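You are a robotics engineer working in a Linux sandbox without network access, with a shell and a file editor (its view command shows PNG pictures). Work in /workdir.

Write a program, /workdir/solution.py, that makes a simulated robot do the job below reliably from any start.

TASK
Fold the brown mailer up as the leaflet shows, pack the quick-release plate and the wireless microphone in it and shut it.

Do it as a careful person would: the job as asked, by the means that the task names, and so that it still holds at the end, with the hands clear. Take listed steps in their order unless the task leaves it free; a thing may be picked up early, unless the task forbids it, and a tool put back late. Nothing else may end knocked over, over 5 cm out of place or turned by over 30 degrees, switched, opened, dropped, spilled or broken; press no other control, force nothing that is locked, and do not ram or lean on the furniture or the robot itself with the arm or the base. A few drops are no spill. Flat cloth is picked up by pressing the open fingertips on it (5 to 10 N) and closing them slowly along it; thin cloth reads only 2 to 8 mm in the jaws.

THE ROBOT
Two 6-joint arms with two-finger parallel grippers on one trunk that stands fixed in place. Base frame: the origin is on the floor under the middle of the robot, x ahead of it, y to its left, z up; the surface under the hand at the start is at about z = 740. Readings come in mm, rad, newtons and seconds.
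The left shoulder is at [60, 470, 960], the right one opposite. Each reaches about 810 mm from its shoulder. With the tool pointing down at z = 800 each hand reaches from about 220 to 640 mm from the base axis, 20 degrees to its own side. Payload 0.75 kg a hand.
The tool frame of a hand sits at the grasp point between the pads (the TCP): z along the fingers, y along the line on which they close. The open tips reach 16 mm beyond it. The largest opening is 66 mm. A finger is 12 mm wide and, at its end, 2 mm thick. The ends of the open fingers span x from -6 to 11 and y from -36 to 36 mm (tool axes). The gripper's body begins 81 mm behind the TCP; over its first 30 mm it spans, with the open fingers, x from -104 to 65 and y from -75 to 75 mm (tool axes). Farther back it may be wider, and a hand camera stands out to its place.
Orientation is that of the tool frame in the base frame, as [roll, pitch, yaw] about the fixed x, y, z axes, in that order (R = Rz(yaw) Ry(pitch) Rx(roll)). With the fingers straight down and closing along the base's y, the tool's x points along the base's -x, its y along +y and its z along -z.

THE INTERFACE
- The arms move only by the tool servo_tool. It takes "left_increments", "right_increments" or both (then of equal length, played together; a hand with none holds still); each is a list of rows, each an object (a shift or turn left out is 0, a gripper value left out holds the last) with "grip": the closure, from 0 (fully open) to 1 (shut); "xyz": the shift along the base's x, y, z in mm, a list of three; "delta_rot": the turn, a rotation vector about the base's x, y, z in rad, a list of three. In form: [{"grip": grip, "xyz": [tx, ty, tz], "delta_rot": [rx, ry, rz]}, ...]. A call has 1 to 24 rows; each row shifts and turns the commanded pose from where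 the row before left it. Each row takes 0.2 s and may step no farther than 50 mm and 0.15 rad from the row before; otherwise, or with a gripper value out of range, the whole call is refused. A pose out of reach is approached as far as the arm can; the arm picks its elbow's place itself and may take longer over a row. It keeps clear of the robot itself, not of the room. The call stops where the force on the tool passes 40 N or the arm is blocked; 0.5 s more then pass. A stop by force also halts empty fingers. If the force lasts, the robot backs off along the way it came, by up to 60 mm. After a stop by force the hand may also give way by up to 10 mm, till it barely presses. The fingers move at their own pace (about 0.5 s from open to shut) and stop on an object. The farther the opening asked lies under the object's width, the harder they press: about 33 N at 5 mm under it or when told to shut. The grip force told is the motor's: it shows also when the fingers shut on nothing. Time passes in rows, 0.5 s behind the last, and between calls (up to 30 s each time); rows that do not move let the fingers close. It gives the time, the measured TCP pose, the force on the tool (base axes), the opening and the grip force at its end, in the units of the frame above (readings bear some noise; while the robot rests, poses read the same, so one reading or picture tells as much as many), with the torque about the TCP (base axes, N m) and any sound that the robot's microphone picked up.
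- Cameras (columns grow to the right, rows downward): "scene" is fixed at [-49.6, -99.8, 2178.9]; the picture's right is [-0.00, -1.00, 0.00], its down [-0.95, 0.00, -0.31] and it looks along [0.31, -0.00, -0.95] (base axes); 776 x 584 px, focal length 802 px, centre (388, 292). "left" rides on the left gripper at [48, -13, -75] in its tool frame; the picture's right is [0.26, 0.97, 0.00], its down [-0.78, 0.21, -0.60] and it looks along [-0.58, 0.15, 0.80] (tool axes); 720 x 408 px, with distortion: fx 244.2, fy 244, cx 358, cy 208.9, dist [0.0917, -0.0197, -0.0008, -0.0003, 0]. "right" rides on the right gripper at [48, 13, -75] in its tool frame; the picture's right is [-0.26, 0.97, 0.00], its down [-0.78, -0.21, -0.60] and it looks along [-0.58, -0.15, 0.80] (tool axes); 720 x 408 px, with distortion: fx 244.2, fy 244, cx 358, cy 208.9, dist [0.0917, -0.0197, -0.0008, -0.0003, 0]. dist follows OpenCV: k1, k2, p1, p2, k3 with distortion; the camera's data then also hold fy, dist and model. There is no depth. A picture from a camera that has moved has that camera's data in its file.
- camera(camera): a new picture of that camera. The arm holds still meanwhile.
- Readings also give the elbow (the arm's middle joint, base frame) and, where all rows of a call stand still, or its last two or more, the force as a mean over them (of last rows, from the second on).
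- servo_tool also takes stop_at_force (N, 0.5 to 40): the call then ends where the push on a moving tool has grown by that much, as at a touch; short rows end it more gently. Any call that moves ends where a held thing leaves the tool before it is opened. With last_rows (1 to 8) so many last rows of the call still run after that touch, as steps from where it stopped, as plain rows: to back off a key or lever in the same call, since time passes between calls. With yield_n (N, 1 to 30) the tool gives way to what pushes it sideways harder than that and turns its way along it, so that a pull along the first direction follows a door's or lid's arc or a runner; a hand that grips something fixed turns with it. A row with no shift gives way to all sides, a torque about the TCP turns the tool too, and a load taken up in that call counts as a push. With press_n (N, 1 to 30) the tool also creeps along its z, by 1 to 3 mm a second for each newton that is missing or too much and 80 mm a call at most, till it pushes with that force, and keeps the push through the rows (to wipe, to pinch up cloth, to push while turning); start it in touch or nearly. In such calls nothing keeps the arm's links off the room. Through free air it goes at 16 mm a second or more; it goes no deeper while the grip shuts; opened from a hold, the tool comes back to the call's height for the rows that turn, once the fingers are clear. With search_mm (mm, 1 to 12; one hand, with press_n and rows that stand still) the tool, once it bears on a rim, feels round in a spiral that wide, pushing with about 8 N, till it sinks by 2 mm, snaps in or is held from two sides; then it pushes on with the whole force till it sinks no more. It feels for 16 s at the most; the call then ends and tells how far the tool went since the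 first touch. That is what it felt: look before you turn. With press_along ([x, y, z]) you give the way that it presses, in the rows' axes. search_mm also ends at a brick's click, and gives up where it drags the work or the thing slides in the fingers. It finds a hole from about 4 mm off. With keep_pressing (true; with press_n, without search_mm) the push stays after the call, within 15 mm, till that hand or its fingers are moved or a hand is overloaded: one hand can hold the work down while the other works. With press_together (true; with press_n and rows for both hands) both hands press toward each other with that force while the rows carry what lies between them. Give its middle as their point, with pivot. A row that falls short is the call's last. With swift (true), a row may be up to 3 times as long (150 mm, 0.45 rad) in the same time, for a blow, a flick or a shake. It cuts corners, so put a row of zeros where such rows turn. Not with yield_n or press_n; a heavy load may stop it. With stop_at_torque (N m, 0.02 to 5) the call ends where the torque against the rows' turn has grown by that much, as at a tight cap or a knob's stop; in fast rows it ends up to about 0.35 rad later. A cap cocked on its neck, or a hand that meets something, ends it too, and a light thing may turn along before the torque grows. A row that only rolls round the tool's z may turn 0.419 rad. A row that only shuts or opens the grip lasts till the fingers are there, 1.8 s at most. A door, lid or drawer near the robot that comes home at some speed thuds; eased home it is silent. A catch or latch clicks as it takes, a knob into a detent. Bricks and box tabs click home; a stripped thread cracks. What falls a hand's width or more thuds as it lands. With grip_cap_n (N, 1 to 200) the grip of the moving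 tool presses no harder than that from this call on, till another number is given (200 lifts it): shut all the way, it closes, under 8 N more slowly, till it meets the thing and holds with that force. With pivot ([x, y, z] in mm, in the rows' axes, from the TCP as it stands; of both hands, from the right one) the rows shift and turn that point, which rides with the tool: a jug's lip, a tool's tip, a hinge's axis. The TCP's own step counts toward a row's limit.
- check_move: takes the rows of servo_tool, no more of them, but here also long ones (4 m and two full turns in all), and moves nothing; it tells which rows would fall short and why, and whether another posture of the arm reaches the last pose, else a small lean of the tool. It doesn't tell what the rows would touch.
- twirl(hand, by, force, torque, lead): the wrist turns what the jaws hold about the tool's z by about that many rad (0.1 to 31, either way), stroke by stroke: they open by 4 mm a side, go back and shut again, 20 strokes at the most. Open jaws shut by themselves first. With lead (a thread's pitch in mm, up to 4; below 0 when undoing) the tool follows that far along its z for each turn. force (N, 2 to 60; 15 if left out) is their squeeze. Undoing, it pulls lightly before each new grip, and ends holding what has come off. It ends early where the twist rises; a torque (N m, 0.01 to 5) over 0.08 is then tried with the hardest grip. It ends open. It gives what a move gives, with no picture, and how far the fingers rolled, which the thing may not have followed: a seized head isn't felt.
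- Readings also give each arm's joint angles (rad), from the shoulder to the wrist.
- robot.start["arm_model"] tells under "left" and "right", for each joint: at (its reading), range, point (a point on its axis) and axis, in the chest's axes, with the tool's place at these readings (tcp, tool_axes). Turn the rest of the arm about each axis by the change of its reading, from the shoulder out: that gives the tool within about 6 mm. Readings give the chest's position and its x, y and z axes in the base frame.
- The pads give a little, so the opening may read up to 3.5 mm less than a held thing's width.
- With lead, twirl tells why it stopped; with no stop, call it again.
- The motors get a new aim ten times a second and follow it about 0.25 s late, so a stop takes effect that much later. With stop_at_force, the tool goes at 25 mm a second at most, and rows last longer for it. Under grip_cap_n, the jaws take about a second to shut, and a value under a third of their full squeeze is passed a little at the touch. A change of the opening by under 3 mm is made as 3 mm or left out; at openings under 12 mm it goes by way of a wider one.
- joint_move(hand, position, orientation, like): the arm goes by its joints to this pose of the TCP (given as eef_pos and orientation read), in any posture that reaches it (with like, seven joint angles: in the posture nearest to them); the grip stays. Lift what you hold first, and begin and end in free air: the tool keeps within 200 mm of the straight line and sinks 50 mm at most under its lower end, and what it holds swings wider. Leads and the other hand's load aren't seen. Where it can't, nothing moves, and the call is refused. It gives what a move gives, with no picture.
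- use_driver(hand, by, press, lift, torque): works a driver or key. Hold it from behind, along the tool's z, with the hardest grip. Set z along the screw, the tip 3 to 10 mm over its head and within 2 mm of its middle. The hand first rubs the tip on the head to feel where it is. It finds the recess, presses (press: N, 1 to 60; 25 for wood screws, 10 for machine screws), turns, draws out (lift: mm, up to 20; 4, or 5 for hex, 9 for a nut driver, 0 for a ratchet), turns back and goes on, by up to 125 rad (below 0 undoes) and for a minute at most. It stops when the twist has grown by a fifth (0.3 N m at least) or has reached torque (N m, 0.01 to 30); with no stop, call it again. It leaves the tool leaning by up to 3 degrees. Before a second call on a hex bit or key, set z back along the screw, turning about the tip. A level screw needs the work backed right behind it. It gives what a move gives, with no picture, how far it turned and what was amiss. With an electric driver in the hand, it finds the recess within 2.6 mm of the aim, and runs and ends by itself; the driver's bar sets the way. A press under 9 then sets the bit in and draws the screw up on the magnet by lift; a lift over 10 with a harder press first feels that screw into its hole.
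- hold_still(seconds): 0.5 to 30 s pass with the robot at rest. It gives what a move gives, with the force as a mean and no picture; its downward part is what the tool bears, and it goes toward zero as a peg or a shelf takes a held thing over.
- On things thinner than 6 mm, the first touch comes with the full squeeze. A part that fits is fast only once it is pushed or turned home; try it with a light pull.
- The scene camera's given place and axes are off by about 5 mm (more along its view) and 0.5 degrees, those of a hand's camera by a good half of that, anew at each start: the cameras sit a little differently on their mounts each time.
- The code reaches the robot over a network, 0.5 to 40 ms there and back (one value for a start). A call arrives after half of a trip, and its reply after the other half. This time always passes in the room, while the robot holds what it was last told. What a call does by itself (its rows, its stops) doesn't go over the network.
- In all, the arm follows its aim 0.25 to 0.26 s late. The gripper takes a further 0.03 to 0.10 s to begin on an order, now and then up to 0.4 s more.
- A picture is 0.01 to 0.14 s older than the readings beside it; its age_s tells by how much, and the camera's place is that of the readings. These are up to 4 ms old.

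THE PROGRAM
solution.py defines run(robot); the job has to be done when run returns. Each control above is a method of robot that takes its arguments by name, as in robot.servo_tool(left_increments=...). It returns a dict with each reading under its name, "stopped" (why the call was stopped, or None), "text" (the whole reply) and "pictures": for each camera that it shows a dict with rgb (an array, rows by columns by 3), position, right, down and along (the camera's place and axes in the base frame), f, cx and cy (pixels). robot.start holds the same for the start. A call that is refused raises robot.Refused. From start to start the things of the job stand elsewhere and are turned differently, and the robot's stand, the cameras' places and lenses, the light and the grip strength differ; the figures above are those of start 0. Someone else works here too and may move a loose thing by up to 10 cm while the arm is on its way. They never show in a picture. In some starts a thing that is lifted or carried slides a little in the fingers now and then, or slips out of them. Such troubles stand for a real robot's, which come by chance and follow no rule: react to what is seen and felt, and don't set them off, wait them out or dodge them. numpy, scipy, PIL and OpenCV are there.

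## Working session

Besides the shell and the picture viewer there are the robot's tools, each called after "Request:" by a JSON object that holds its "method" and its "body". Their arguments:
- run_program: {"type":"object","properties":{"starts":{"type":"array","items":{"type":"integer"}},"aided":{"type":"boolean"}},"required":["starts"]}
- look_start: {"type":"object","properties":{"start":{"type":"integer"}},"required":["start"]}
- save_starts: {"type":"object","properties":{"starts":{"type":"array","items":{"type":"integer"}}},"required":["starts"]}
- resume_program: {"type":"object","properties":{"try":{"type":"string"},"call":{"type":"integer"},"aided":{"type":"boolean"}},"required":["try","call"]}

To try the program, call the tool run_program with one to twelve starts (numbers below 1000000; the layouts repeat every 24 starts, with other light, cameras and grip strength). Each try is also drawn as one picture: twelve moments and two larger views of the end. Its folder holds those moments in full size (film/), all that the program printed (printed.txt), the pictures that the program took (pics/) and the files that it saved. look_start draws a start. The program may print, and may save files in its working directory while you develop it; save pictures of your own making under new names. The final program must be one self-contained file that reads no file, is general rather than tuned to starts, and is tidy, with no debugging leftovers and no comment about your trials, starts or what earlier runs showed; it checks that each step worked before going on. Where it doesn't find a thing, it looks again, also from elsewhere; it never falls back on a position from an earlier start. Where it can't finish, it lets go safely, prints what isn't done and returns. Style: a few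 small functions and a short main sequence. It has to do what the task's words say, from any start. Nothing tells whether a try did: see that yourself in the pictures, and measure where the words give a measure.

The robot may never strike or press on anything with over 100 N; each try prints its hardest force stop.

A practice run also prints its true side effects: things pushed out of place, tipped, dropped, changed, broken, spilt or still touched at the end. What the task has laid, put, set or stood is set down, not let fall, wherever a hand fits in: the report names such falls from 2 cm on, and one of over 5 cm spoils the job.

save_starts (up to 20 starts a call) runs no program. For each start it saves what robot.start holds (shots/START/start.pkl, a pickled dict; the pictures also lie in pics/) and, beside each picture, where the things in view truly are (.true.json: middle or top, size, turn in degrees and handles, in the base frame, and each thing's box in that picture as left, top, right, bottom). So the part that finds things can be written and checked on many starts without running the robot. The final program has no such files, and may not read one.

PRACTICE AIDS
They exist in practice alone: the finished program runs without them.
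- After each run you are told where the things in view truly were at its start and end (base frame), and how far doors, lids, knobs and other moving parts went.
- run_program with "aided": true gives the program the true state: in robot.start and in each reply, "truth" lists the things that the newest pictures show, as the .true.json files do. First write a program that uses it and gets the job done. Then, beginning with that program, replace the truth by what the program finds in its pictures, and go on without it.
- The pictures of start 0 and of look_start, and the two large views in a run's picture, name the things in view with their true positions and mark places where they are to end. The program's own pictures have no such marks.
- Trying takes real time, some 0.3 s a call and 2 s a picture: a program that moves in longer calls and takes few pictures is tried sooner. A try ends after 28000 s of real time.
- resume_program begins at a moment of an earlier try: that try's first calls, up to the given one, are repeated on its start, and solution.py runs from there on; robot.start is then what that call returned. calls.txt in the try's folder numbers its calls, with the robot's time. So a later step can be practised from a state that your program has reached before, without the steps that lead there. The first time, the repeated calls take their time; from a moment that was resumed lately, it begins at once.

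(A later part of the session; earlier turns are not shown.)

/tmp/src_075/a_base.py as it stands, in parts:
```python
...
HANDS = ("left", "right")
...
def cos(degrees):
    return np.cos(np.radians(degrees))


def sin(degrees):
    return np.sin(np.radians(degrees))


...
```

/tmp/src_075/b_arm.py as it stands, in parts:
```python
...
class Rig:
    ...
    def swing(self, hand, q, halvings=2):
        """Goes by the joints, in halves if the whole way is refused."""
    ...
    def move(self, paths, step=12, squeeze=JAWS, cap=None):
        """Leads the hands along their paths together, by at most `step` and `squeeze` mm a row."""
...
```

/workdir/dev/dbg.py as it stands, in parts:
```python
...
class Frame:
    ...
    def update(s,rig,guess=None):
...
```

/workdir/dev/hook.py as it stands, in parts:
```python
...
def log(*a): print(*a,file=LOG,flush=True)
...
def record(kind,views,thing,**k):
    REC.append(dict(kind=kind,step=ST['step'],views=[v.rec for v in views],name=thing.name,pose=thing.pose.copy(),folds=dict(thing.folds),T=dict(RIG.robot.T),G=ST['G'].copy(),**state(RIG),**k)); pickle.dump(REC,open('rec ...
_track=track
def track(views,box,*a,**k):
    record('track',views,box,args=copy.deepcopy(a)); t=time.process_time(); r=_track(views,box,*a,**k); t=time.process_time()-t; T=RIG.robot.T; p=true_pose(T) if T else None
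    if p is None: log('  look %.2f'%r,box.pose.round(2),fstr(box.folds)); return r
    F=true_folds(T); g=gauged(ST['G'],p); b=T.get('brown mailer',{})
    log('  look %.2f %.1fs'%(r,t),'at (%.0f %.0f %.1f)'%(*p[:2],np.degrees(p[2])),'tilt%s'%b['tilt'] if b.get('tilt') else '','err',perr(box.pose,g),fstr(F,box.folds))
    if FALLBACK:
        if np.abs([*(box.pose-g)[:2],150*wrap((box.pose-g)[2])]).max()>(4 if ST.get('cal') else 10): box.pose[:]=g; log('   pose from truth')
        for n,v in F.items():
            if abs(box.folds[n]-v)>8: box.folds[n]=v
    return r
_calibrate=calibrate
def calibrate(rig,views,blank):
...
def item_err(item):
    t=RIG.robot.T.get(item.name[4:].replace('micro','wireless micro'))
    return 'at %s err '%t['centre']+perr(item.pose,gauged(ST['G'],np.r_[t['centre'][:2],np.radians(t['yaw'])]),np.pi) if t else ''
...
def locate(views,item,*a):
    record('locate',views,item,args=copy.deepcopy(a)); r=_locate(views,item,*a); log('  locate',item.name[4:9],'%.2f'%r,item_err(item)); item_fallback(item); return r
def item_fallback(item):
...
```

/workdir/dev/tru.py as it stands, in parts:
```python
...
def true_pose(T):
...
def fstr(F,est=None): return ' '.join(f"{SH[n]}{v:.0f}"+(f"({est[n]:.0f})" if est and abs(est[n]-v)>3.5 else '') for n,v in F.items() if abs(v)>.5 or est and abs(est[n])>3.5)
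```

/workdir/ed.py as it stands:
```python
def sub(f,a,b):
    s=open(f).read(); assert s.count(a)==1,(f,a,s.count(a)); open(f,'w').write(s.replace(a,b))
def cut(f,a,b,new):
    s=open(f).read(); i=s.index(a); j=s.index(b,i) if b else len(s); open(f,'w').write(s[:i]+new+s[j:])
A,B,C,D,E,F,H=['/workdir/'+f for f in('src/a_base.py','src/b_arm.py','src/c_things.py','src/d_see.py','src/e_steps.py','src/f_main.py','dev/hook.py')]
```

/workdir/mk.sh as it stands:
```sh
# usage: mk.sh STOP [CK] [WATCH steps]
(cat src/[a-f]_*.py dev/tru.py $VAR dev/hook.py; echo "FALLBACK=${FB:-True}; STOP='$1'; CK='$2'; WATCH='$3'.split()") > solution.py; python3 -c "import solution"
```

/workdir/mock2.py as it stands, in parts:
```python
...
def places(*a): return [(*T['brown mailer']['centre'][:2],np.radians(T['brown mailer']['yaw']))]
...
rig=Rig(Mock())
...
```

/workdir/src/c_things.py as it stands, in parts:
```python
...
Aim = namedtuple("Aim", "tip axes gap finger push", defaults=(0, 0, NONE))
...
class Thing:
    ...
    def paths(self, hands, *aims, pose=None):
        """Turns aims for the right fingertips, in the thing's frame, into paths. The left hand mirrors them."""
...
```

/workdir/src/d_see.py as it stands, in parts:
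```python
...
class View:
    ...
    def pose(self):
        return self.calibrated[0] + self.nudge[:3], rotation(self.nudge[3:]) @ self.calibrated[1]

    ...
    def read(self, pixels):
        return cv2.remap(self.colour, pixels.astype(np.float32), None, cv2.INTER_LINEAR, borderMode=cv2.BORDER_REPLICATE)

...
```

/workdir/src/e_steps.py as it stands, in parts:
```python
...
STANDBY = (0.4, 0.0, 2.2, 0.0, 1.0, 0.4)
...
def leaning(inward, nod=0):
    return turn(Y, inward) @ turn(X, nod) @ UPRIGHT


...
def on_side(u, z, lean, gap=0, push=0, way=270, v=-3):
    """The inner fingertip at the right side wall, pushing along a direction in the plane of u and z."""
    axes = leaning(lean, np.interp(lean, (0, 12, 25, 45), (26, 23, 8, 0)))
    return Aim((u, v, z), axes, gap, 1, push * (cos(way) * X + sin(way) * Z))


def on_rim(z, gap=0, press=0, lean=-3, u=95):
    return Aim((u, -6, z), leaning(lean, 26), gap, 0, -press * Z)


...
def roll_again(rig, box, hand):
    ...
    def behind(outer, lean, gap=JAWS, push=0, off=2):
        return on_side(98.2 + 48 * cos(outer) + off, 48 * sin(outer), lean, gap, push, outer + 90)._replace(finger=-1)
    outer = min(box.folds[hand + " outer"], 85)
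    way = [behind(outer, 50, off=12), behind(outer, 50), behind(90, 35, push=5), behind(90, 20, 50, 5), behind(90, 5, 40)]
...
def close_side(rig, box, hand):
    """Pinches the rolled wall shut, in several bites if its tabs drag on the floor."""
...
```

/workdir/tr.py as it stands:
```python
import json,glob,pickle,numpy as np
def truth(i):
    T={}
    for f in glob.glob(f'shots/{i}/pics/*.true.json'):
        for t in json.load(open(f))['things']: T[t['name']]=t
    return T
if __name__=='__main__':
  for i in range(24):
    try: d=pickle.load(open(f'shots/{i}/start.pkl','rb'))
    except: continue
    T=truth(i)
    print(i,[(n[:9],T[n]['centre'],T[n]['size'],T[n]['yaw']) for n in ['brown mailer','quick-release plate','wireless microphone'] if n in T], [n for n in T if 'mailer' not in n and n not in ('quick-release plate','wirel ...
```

```bash
cd /workdir && cat mock2.py; cat smoke.py
```

```text
"""kinematic dry run: python3 mock2.py [layout]"""
import pickle,sys,glob,time
exec(''.join(open(f).read() for f in sorted(glob.glob('/workdir/src/[a-f]_*.py'))))
sys.path.insert(0,'dev'); import shape
from tr import truth
np.set_printoptions(suppress=True,precision=1,linewidth=170)
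N=int(sys.argv[1]) if len(sys.argv)>1 else 13; low={}; WORK=[]
import json; LEAF=json.load(open('dev/leaf.json'))
class Mock:
    class Refused(Exception): pass
    def __init__(s): s.start=pickle.load(open(f'shots/{N}/start.pkl','rb')); s.t=0; s.n=0; s.pics=0
    def reply(s):
        r=dict(stopped=None,text='',time=s.t,heard='click, click' if s.n%13==0 else ''); s.n+=1
        for h,a in rig.arms.items():
            p,R=a.forward(a.q)[:2]; r.update({h+'_eef_pos':p,h+'_orientation':Rotation.from_matrix(R).as_euler('xyz'),h+'_joint angles':np.insert(a.q,2,0),h+'_ft_force':NONE,h+'_finger_force':30,h+'_width':45 if a.goal.gap==33 else max(a.goal.gap,8)})
        return r
    def joint_move(s,hand,position,orientation,like):
        a=rig.arms[hand]; s.t+=1.5
        for t in np.linspace(0,1,14): check({hand:(blend(a.q,np.delete(like,2),t),a.goal.gap)},False)
        return s.reply()
    def servo_tool(s,**k):
        n=max(len(v) for m,v in k.items() if 'incr' in m); s.t+=.5+.2*n
        for i in range(n): check({h:Q[h].pop(0) for h in HANDS if h+'_increments' in k},True)
        return s.reply()
Q={h:[] for h in HANDS}; _cmd=Arm.command
def command(a,pose):
    r=_cmd(a,pose); h=[k for k in HANDS if rig.arms[k] is a][0]; Q[h].append((a.q,pose.gap)); e=np.linalg.norm(a.tool_pose(a.q)[0]-pose.place)
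    if e>1: note('IK'+h[0],-e,'')
    if pose.place[2]<960 and abs(pose.place[1])<230 and (np.any(pose.push) or pose.gap<1): WORK.append(a.q)
    return r
Arm.command=command
def note(k,v,tag):
    if v<low.get(k,(999,))[0]: low[k]=(v,tag)
def grid(n):
    o=np.array(box.panels[n].outline,float); e=np.concatenate([np.linspace(a,b,5) for a,b in zip(o,np.roll(o,1,0))]); c=o.mean(0); e=np.concatenate([c+(e-c)*k for k in(1,.5)]); return np.c_[e,0*e[:,0]]
def check(now,servo):
    S={h:now.get(h,(a.q,a.goal.gap)) for h,a in rig.arms.items()}; P={h:rig.arms[h].forward(S[h][0])[:2] for h in HANDS}; G={h:1-S[h][1]/66 for h in HANDS}
    C={h:shape.cloud(h,G[h])@P[h][1].T+P[h][0] for h in HANDS}
    if np.linalg.norm(P['left'][0]-P['right'][0])<330:
        d,i,n,h=min((*shape.who(h,G[h],*P[h],C[o][::2]),h) for h,o in(HANDS,HANDS[::-1])); note('hands',d,f'{h[0]}.{n}/{shape.NAMES[2*i//125]}')
    ax,org=box.frames(); names=list(box.panels)
    for h in now:
        c=C[h]; q=S[h][0]; k=h[0]; note('plat'+k,np.maximum(c[:,0]-176,c[:,2]-838).min(),''); note('low'+k,c[1000:,2].min()-740,'')
        lim=rig.arms[h].limits; j=np.minimum(q-lim[:,0],lim[:,1]-q); note('lim'+k,j.min()*100,f'J{j.argmin()+1}'); note('elb'+k,q[2]*35,'')
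        if servo: note('J5'+k,abs(q[4])*60,'')
        for li,(lx,ly,lyaw) in LEAF.items():
            uv=(c[:,:2]-[lx,ly])@turn(Z,lyaw)[:2,:2]; d=np.maximum.reduce([(-96+(c[:,2]-740)/1.37-uv[:,1])*.8,np.abs(uv[:,0])-210,c[:,2]-1005]); note('leaf'+k,d.min(),f"{li}.{shape.NAMES[d.argmin()//125]}@{c[d.argmin()].round()}")
        for n in names:
            if n in WATCH or not servo:
                i=names.index(n); X_=GR[n]@ax[i].T+org[i]
                if X_[:,2].max()>760 and np.linalg.norm(X_.mean(0)-P[h][0])<330: d,_,w=shape.who(h,G[h],*P[h],X_,body=servo and WATCH[n]); note(k+':'+n+('' if servo else '(swing)'),d+5,w)
class V:
    def __init__(s,rig,c): rig.robot.pics+=1
View=V; T=truth(N); box,items=make_things(); GR={n:grid(n) for n in box.panels}; WATCH={}
def places(*a): return [(*T['brown mailer']['centre'][:2],np.radians(T['brown mailer']['yaw']))]
def locate(v,t,*a):
    n=t.name[4:].replace('micro','wireless micro'); t.pose[:]=(*T[n]['centre'][:2],np.radians(T[n]['yaw'])); return 1
calibrate=lambda *a: [None]*20
def track(*a): return 1
search=lambda *a: 0
fit=agreement=lambda *a: 1
refine=lambda *a: (np.ones(100),0)
Rig.touch=lambda s,p: s.move(p)
rig=Rig(Mock())
if __name__=='__main__':
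    only=sys.argv[2:] 
    for name,(_,step,*args) in zip('survey parkL parkR line back front earsR earsL inner lockR lockL packL packR tuck wings lower shut'.split(),steps(items)):
        f=lambda: (step(rig,box,*args),name in('packR','lockR') and tour(rig,SURVEY))
        ups=['back','lid','tuck','left wing','right wing','front']
        WATCH={n:False for n in ups if name in('far','pryF','front','inner','packL','packR')}|{n:True for n in ups if name in('earsR','earsL','lockR','lockL','tuck','wings')}
        if name=='front': WATCH.pop('front')
        if name.startswith('ears') or name[:4]=='lock': WATCH.update({n:False for n in ups[1:5]})
        f(); w=' '.join(f"{k}({t})={v-5*(':' in k):.0f}".replace('()','') for k,(v,t) in low.items() if v<(40 if "leaf" in k or k=="hands" or "lim" in k and name[:4]=="lock" else 15)); low.clear()
        if w: print(name,w)
        if only and name==only[0]: break
    print('time',round(rig.robot.t),'calls',rig.robot.n,'pics',rig.robot.pics); np.save('v/work.npy',WORK)
"""Runs solution.py as built on a fake robot that follows commands; vision is stubbed below the hook's wrappers. argv: snag rate"""
import pickle,sys,os,json,numpy as np
src=open('/workdir/solution.py').read(); os.makedirs('/tmp/smoke',exist_ok=True); start=pickle.load(open('/workdir/shots/13/start.pkl','rb')); os.chdir('/tmp/smoke')
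RATE=float(sys.argv[1]) if len(sys.argv)>1 else 0; rnd=np.random.default_rng(int(sys.argv[2]) if len(sys.argv)>2 else 0)
stub='''
def places(views,t,*a): return [np.array([300.,-20,-1.3])]
def sightings(views,blank,doubt): return [(v,*v.pose(),np.eye(6)) for v in views]
def locate(v,t,avoid): list(avoid); t.pose[:]=(480,300*(1 if 'plate' in t.name else -1),.4); return 1
def search(v,t,k,*a): return np.zeros(len(k))
def refine(v,t,k,*a): return np.ones(100),0
def scan(*a): pass
_ag=agreement
def agreement(v,t): _ag(v,t); return 1
'''
k=src.index('# ---------------------------------------------------------------- looking about'); G={}; exec(src[:k]+stub+src[k:],G); R=G['Rotation']
class Robot:
    class Refused(Exception): pass
    def __init__(s):
        s.start=start; s.t=0; s.n=0; s.arms={h:G['Arm'](h,start) for h in G['HANDS']}; s.P={h:list(G['read_pose'](start,h)) for h in s.arms}; s.g=dict.fromkeys(s.arms,66.)
    def reply(s,stop=None):
        s.n+=1; s.t+=1; r=dict(stopped=stop,text='',time=s.t,heard='click, click' if s.n%7==0 else None)
        for h,a in s.arms.items():
            a.q=a.inverse(*s.P[h],a.q)[0]; p,M=a.forward(a.q+G['SAG']*a.loads(a.q))[:2]
            r.update({h+'_eef_pos':p.tolist(),h+'_orientation':R.from_matrix(M).as_euler('xyz').tolist(),h+'_joint angles':np.insert(a.q,2,0).tolist(),h+'_finger_force':30,h+'_width':45 if abs(s.g[h]-33)<.1 else max(s.g[h],8)})
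        return r
    def joint_move(s,**k):
        json.dumps(k); h=k['hand']; s.P[h]=[np.array(k['position']),R.from_euler('xyz',k['orientation']).as_matrix()]; s.arms[h].q=np.delete(k['like'],2); return s.reply()
    def servo_tool(s,**k):
        json.dumps(k); L={len(v) for m,v in k.items() if 'incr' in m}; assert len(L)==1 and 0<min(L)<25,L; assert set(k)<={'left_increments','right_increments','grip_cap_n'}
        for h in s.arms:
            for row in k.get(h+'_increments',[]):
                assert np.linalg.norm(row['xyz'])<=50 and np.linalg.norm(row['delta_rot'])<=.15
                s.P[h]=[s.P[h][0]+row['xyz'],R.from_rotvec(row['delta_rot']).as_matrix()@s.P[h][1]]; s.g[h]=66*(1-row['grip']); s.arms[h].q=s.arms[h].inverse(*s.P[h],s.arms[h].q)[0]
        return s.reply(rnd.choice(['force','stopped in row 1 (right hand): the held thing left the tool']) if rnd.random()<RATE else None)
    def camera(s,camera):
        p=dict(start['pictures'][camera])
        if camera in s.arms: a=s.arms[camera]; x,M=s.P[camera]; C=M@a.lens[1]; p.update(position=x+M@a.lens[0],right=C[:,0],down=C[:,1],along=C[:,2])
        return dict(pictures={camera:p},truth=[])
if os.path.exists('log.txt') and 'class Spy' not in src: os.remove('log.txt')
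r=Robot(); G['run'](r); print('calls',r.n); os.system("grep -v '^    \\.' log.txt 2>/dev/null | grep -v 'look\\|touch\\|^#' | cut -c1-150 | tail -12")
```

```bash
cd /workdir && export OMP_NUM_THREADS=1 OPENBLAS_NUM_THREADS=1; python3 - <<'EOF'
from ed import *
sub('smoke.py',"def places(views,t,*a): return [np.array([300.,-20,-1.3])]","def places(views,t,*a): yield 1,np.array([300.,-20,-1.3])")
sub('mock2.py',"def places(*a): return [(*T['brown mailer']['centre'][:2],np.radians(T['brown mailer']['yaw']))]","def places(*a): yield 1,(*T['brown mailer']['centre'][:2],np.radians(T['brown mailer']['yaw']))\nsupport=lambda *a: 1")
sub('mock2.py',"heard='click, click' if s.n%13==0 else ''","heard='click, click' if s.n%int(os.environ.get('CLICK',13))==0 else ''")
sub('mock2.py',"import pickle,sys,glob,time","import pickle,sys,glob,time,os")
sub(H,"log('  locate',item.name[4:9],'%.2f'%r,item_err(item))","log('  locate',item.name[4:9],item_err(item))")
sub(H,"""    record('track',views,box,args=copy.deepcopy(a)); t=time.process_time(); r=_track(views,box,*a,**k); t=time.process_time()-t; T=RIG.robot.T; p=true_pose(T) if T else None
    if p is None: log('  look %.2f'%r,box.pose.round(2),fstr(box.folds)); return r
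""","""    record('track',views,box,args=copy.deepcopy(a)); r=_track(views,box,*a,**k); ST['sh']=ST.get('sh','')+' %.2f'%r; return r
_look=look
def look(rig,box,*a):
    try: return _look(rig,box,*a)
    finally: tell(box)
def tell(box):
    r=ST.pop('sh',''); T=RIG.robot.T; p=true_pose(T) if T else None
    if p is None: log('  look'+r,box.pose.round(2),fstr(box.folds)); return
""")
sub(H,"log('  look %.2f %.1fs'%(r,t),","log('  look'+r,")
sub(H,"""box.folds[n]=v
    return r
""","""box.folds[n]=v
""")
EOF
cat > dev/var.py <<'EOF'
_seat_tabs=seat_tabs; SKIPPED=set()
def seat_tabs(rig,box,hand):
    if hand in SKIPPED: return _seat_tabs(rig,box,hand)
    SKIPPED.add(hand); close_side(rig,box,hand)
    rig.move(box.paths(hand,on_rim(20,lean=0),on_rim(20,33,lean=0),on_rim(30,50,lean=0,u=92),on_rim(100,66,lean=0)),step=12,squeeze=8)
EOF
cat > /tmp/m.py <<'EOF'
exec(open('mock2.py').read().split("if __name__")[0])
for h in HANDS: rig.swing(h,np.array(STANDBY))
box.pose[:]=395,0,-np.pi/2; box.folds.update(front=72,back=68); ups=['back','lid','tuck','left wing','right wing','front']
for outer in (25,50,90):
  for hand,f in (('right',roll_first_side),('left',roll_second_side)):
    box.folds.update({hand+' outer':outer,hand+' top':42,hand+' inner':63,'front':87,'back':87}); WATCH={n:n in('back','front') for n in ups}; low.clear()
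    f(rig,box,hand); print(outer,hand,' '.join(f"{k}({t})={v-5*(':' in k):.0f}".replace('()','') for k,(v,t) in low.items() if v<(40 if "leaf" in k or k=="hands" or "lim" in k else 15)))
EOF
PYTHONPATH=. python3 /tmp/m.py; python3 mock2.py 13 lockL | tail -3; VAR=dev/var.py FB=False sh mk.sh "" "" "roll_again close_side seat_tabs"; python3 smoke.py 0 1
```

```text
lockR liml(J2)=39 limr(J5)=40 leafr(14.b0@[ 618. -286.  969.])=31
lockL hands(l.rail/rail)=30
time 559 calls 306 pics 118
   ! 445  click, click
  pack 1.00 
   ! 453  click, click
   ! 460  click, click
   ! 472  click, click
   ! 479  click, click
   ! 491  click, click
   ! 498  click, click
   ! 507  click, click
   ! 517  click, click
   ! 524  click, click
END call 535 t 398
calls 398Traceback (most recent call last):
  File "/tmp/m.py", line 1, in <module>
    exec(open('mock2.py').read().split("if __name__")[0])
    ~~~~^^^^^^^^^^^^^^^^^^^^^^^^^^^^^^^^^^^^^^^^^^^^^^^^^
  File "<string>", line 3, in <module>
  File "<string>", line 12, in <module>
ModuleNotFoundError: No module named 'cv2'
```

```bash
cd /workdir && export OMP_NUM_THREADS=1 OPENBLAS_NUM_THREADS=1; cp /tmp/m.py mock4.py; python3 mock4.py
```

```text
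25 right l:left wing(rail)=4 r:tuck(dummy)=7 r:right wing(dummy)=4
25 left hands(r.rail/rail)=30 l:tuck(dummy)=7 l:left wing(dummy)=4
50 right l:left wing(rail)=4 r:tuck(dummy)=7 r:right wing(dummy)=4
50 left hands(r.rail/rail)=30 l:tuck(dummy)=7 l:left wing(dummy)=4
90 right l:left wing(rail)=4 r:tuck(dummy)=7 r:right wing(dummy)=4
90 left hands(r.rail/rail)=30 l:tuck(dummy)=7 l:left wing(dummy)=4
```

```bash
cd /workdir && export OMP_NUM_THREADS=1 OPENBLAS_NUM_THREADS=1; python3 - <<'EOF'
from ed import *
sub(E,"""        return on_side(98.2 + 48 * cos(outer) + off, 48 * sin(outer), lean, gap, push, outer + 90)._replace(finger=-1)
""","""        tip, inward = (98.2 + 48 * cos(outer) + off, -3, 48 * sin(outer)), cos(outer) * Z - sin(outer) * X
        return Aim(tip, leaning(lean, 26 - lean / 5), gap, -1, push * inward)
""")
EOF
python3 mock4.py;  VAR=dev/var.py FB=False sh mk.sh "" "" "roll_again close_side seat_tabs"; python3 smoke.py 0 1 | tail -2
```

```text
25 right l:left wing(rail)=4 J5r=9
25 left hands(r.rail/rail)=30 J5l=9
50 right l:left wing(rail)=4 J5r=9
50 left hands(r.rail/rail)=30 J5l=9
90 right l:left wing(rail)=4 J5r=9
90 left hands(r.rail/rail)=30 J5l=9
END call 535 t 398
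calls 398
```

```bash
cd /workdir && export OMP_NUM_THREADS=1 OPENBLAS_NUM_THREADS=1; for e in "26 - lean / 3" "27 - lean / 2.5" "26 - lean ** 2 / 120"; do sed -i -E "s|leaning\(lean, [^)]*\), gap, -1|leaning(lean, $e), gap, -1|" src/e_steps.py; echo $e; python3 mock4.py | sed -n '3,4p'; done
```

```text
26 - lean / 3
50 right l:left wing(rail)=4 J5r=14
50 left hands(r.rail/rail)=30 J5l=14
27 - lean / 2.5
50 right l:left wing(rail)=4
50 left hands(r.rail/rail)=30
26 - lean L.pkl NOTES.md S.pkl crop.py design.py design2.py design3.py dev ed.py geo.py log.txt maps.py mk.sh mkpar.py mkvar.py mock.py mock2.py mock3.py mock4.py pics pt.py rolls.py runs shots smoke.py solution.py src start0 t1.py t10.py t11.py t12.py t13.py t14.py t15.py t16.py t17.py t18.py t19.py t2.py t20.py t21.py t22.py t23.py t24.py t25.py t26.py t27.py t28.py t29.py t3.py t4.py t5.py t6.py t7.py t8.py t9.py tr.py v 2 / 120
50 right l:left wing(rail)=4 J5r=11
50 left hands(l.rail/rail)=30 J5l=11
```

```bash
cd /workdir && export OMP_NUM_THREADS=1 OPENBLAS_NUM_THREADS=1; sed -i -E "s|leaning\(lean, [^)]*\), gap, -1|leaning(lean, 27 - lean / 2.5), gap, -1|" src/e_steps.py; grep -n "gap, -1" src/e_steps.py; VAR=dev/var.py FB=False sh mk.sh "" "" "roll_again close_side seat_tabs"; python3 smoke.py 0 1 | tail -2
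```

```text
338:        return Aim(tip, leaning(lean, 27 - lean / 2.5), gap, -1, push * inward)
END call 535 t 398
calls 398
```

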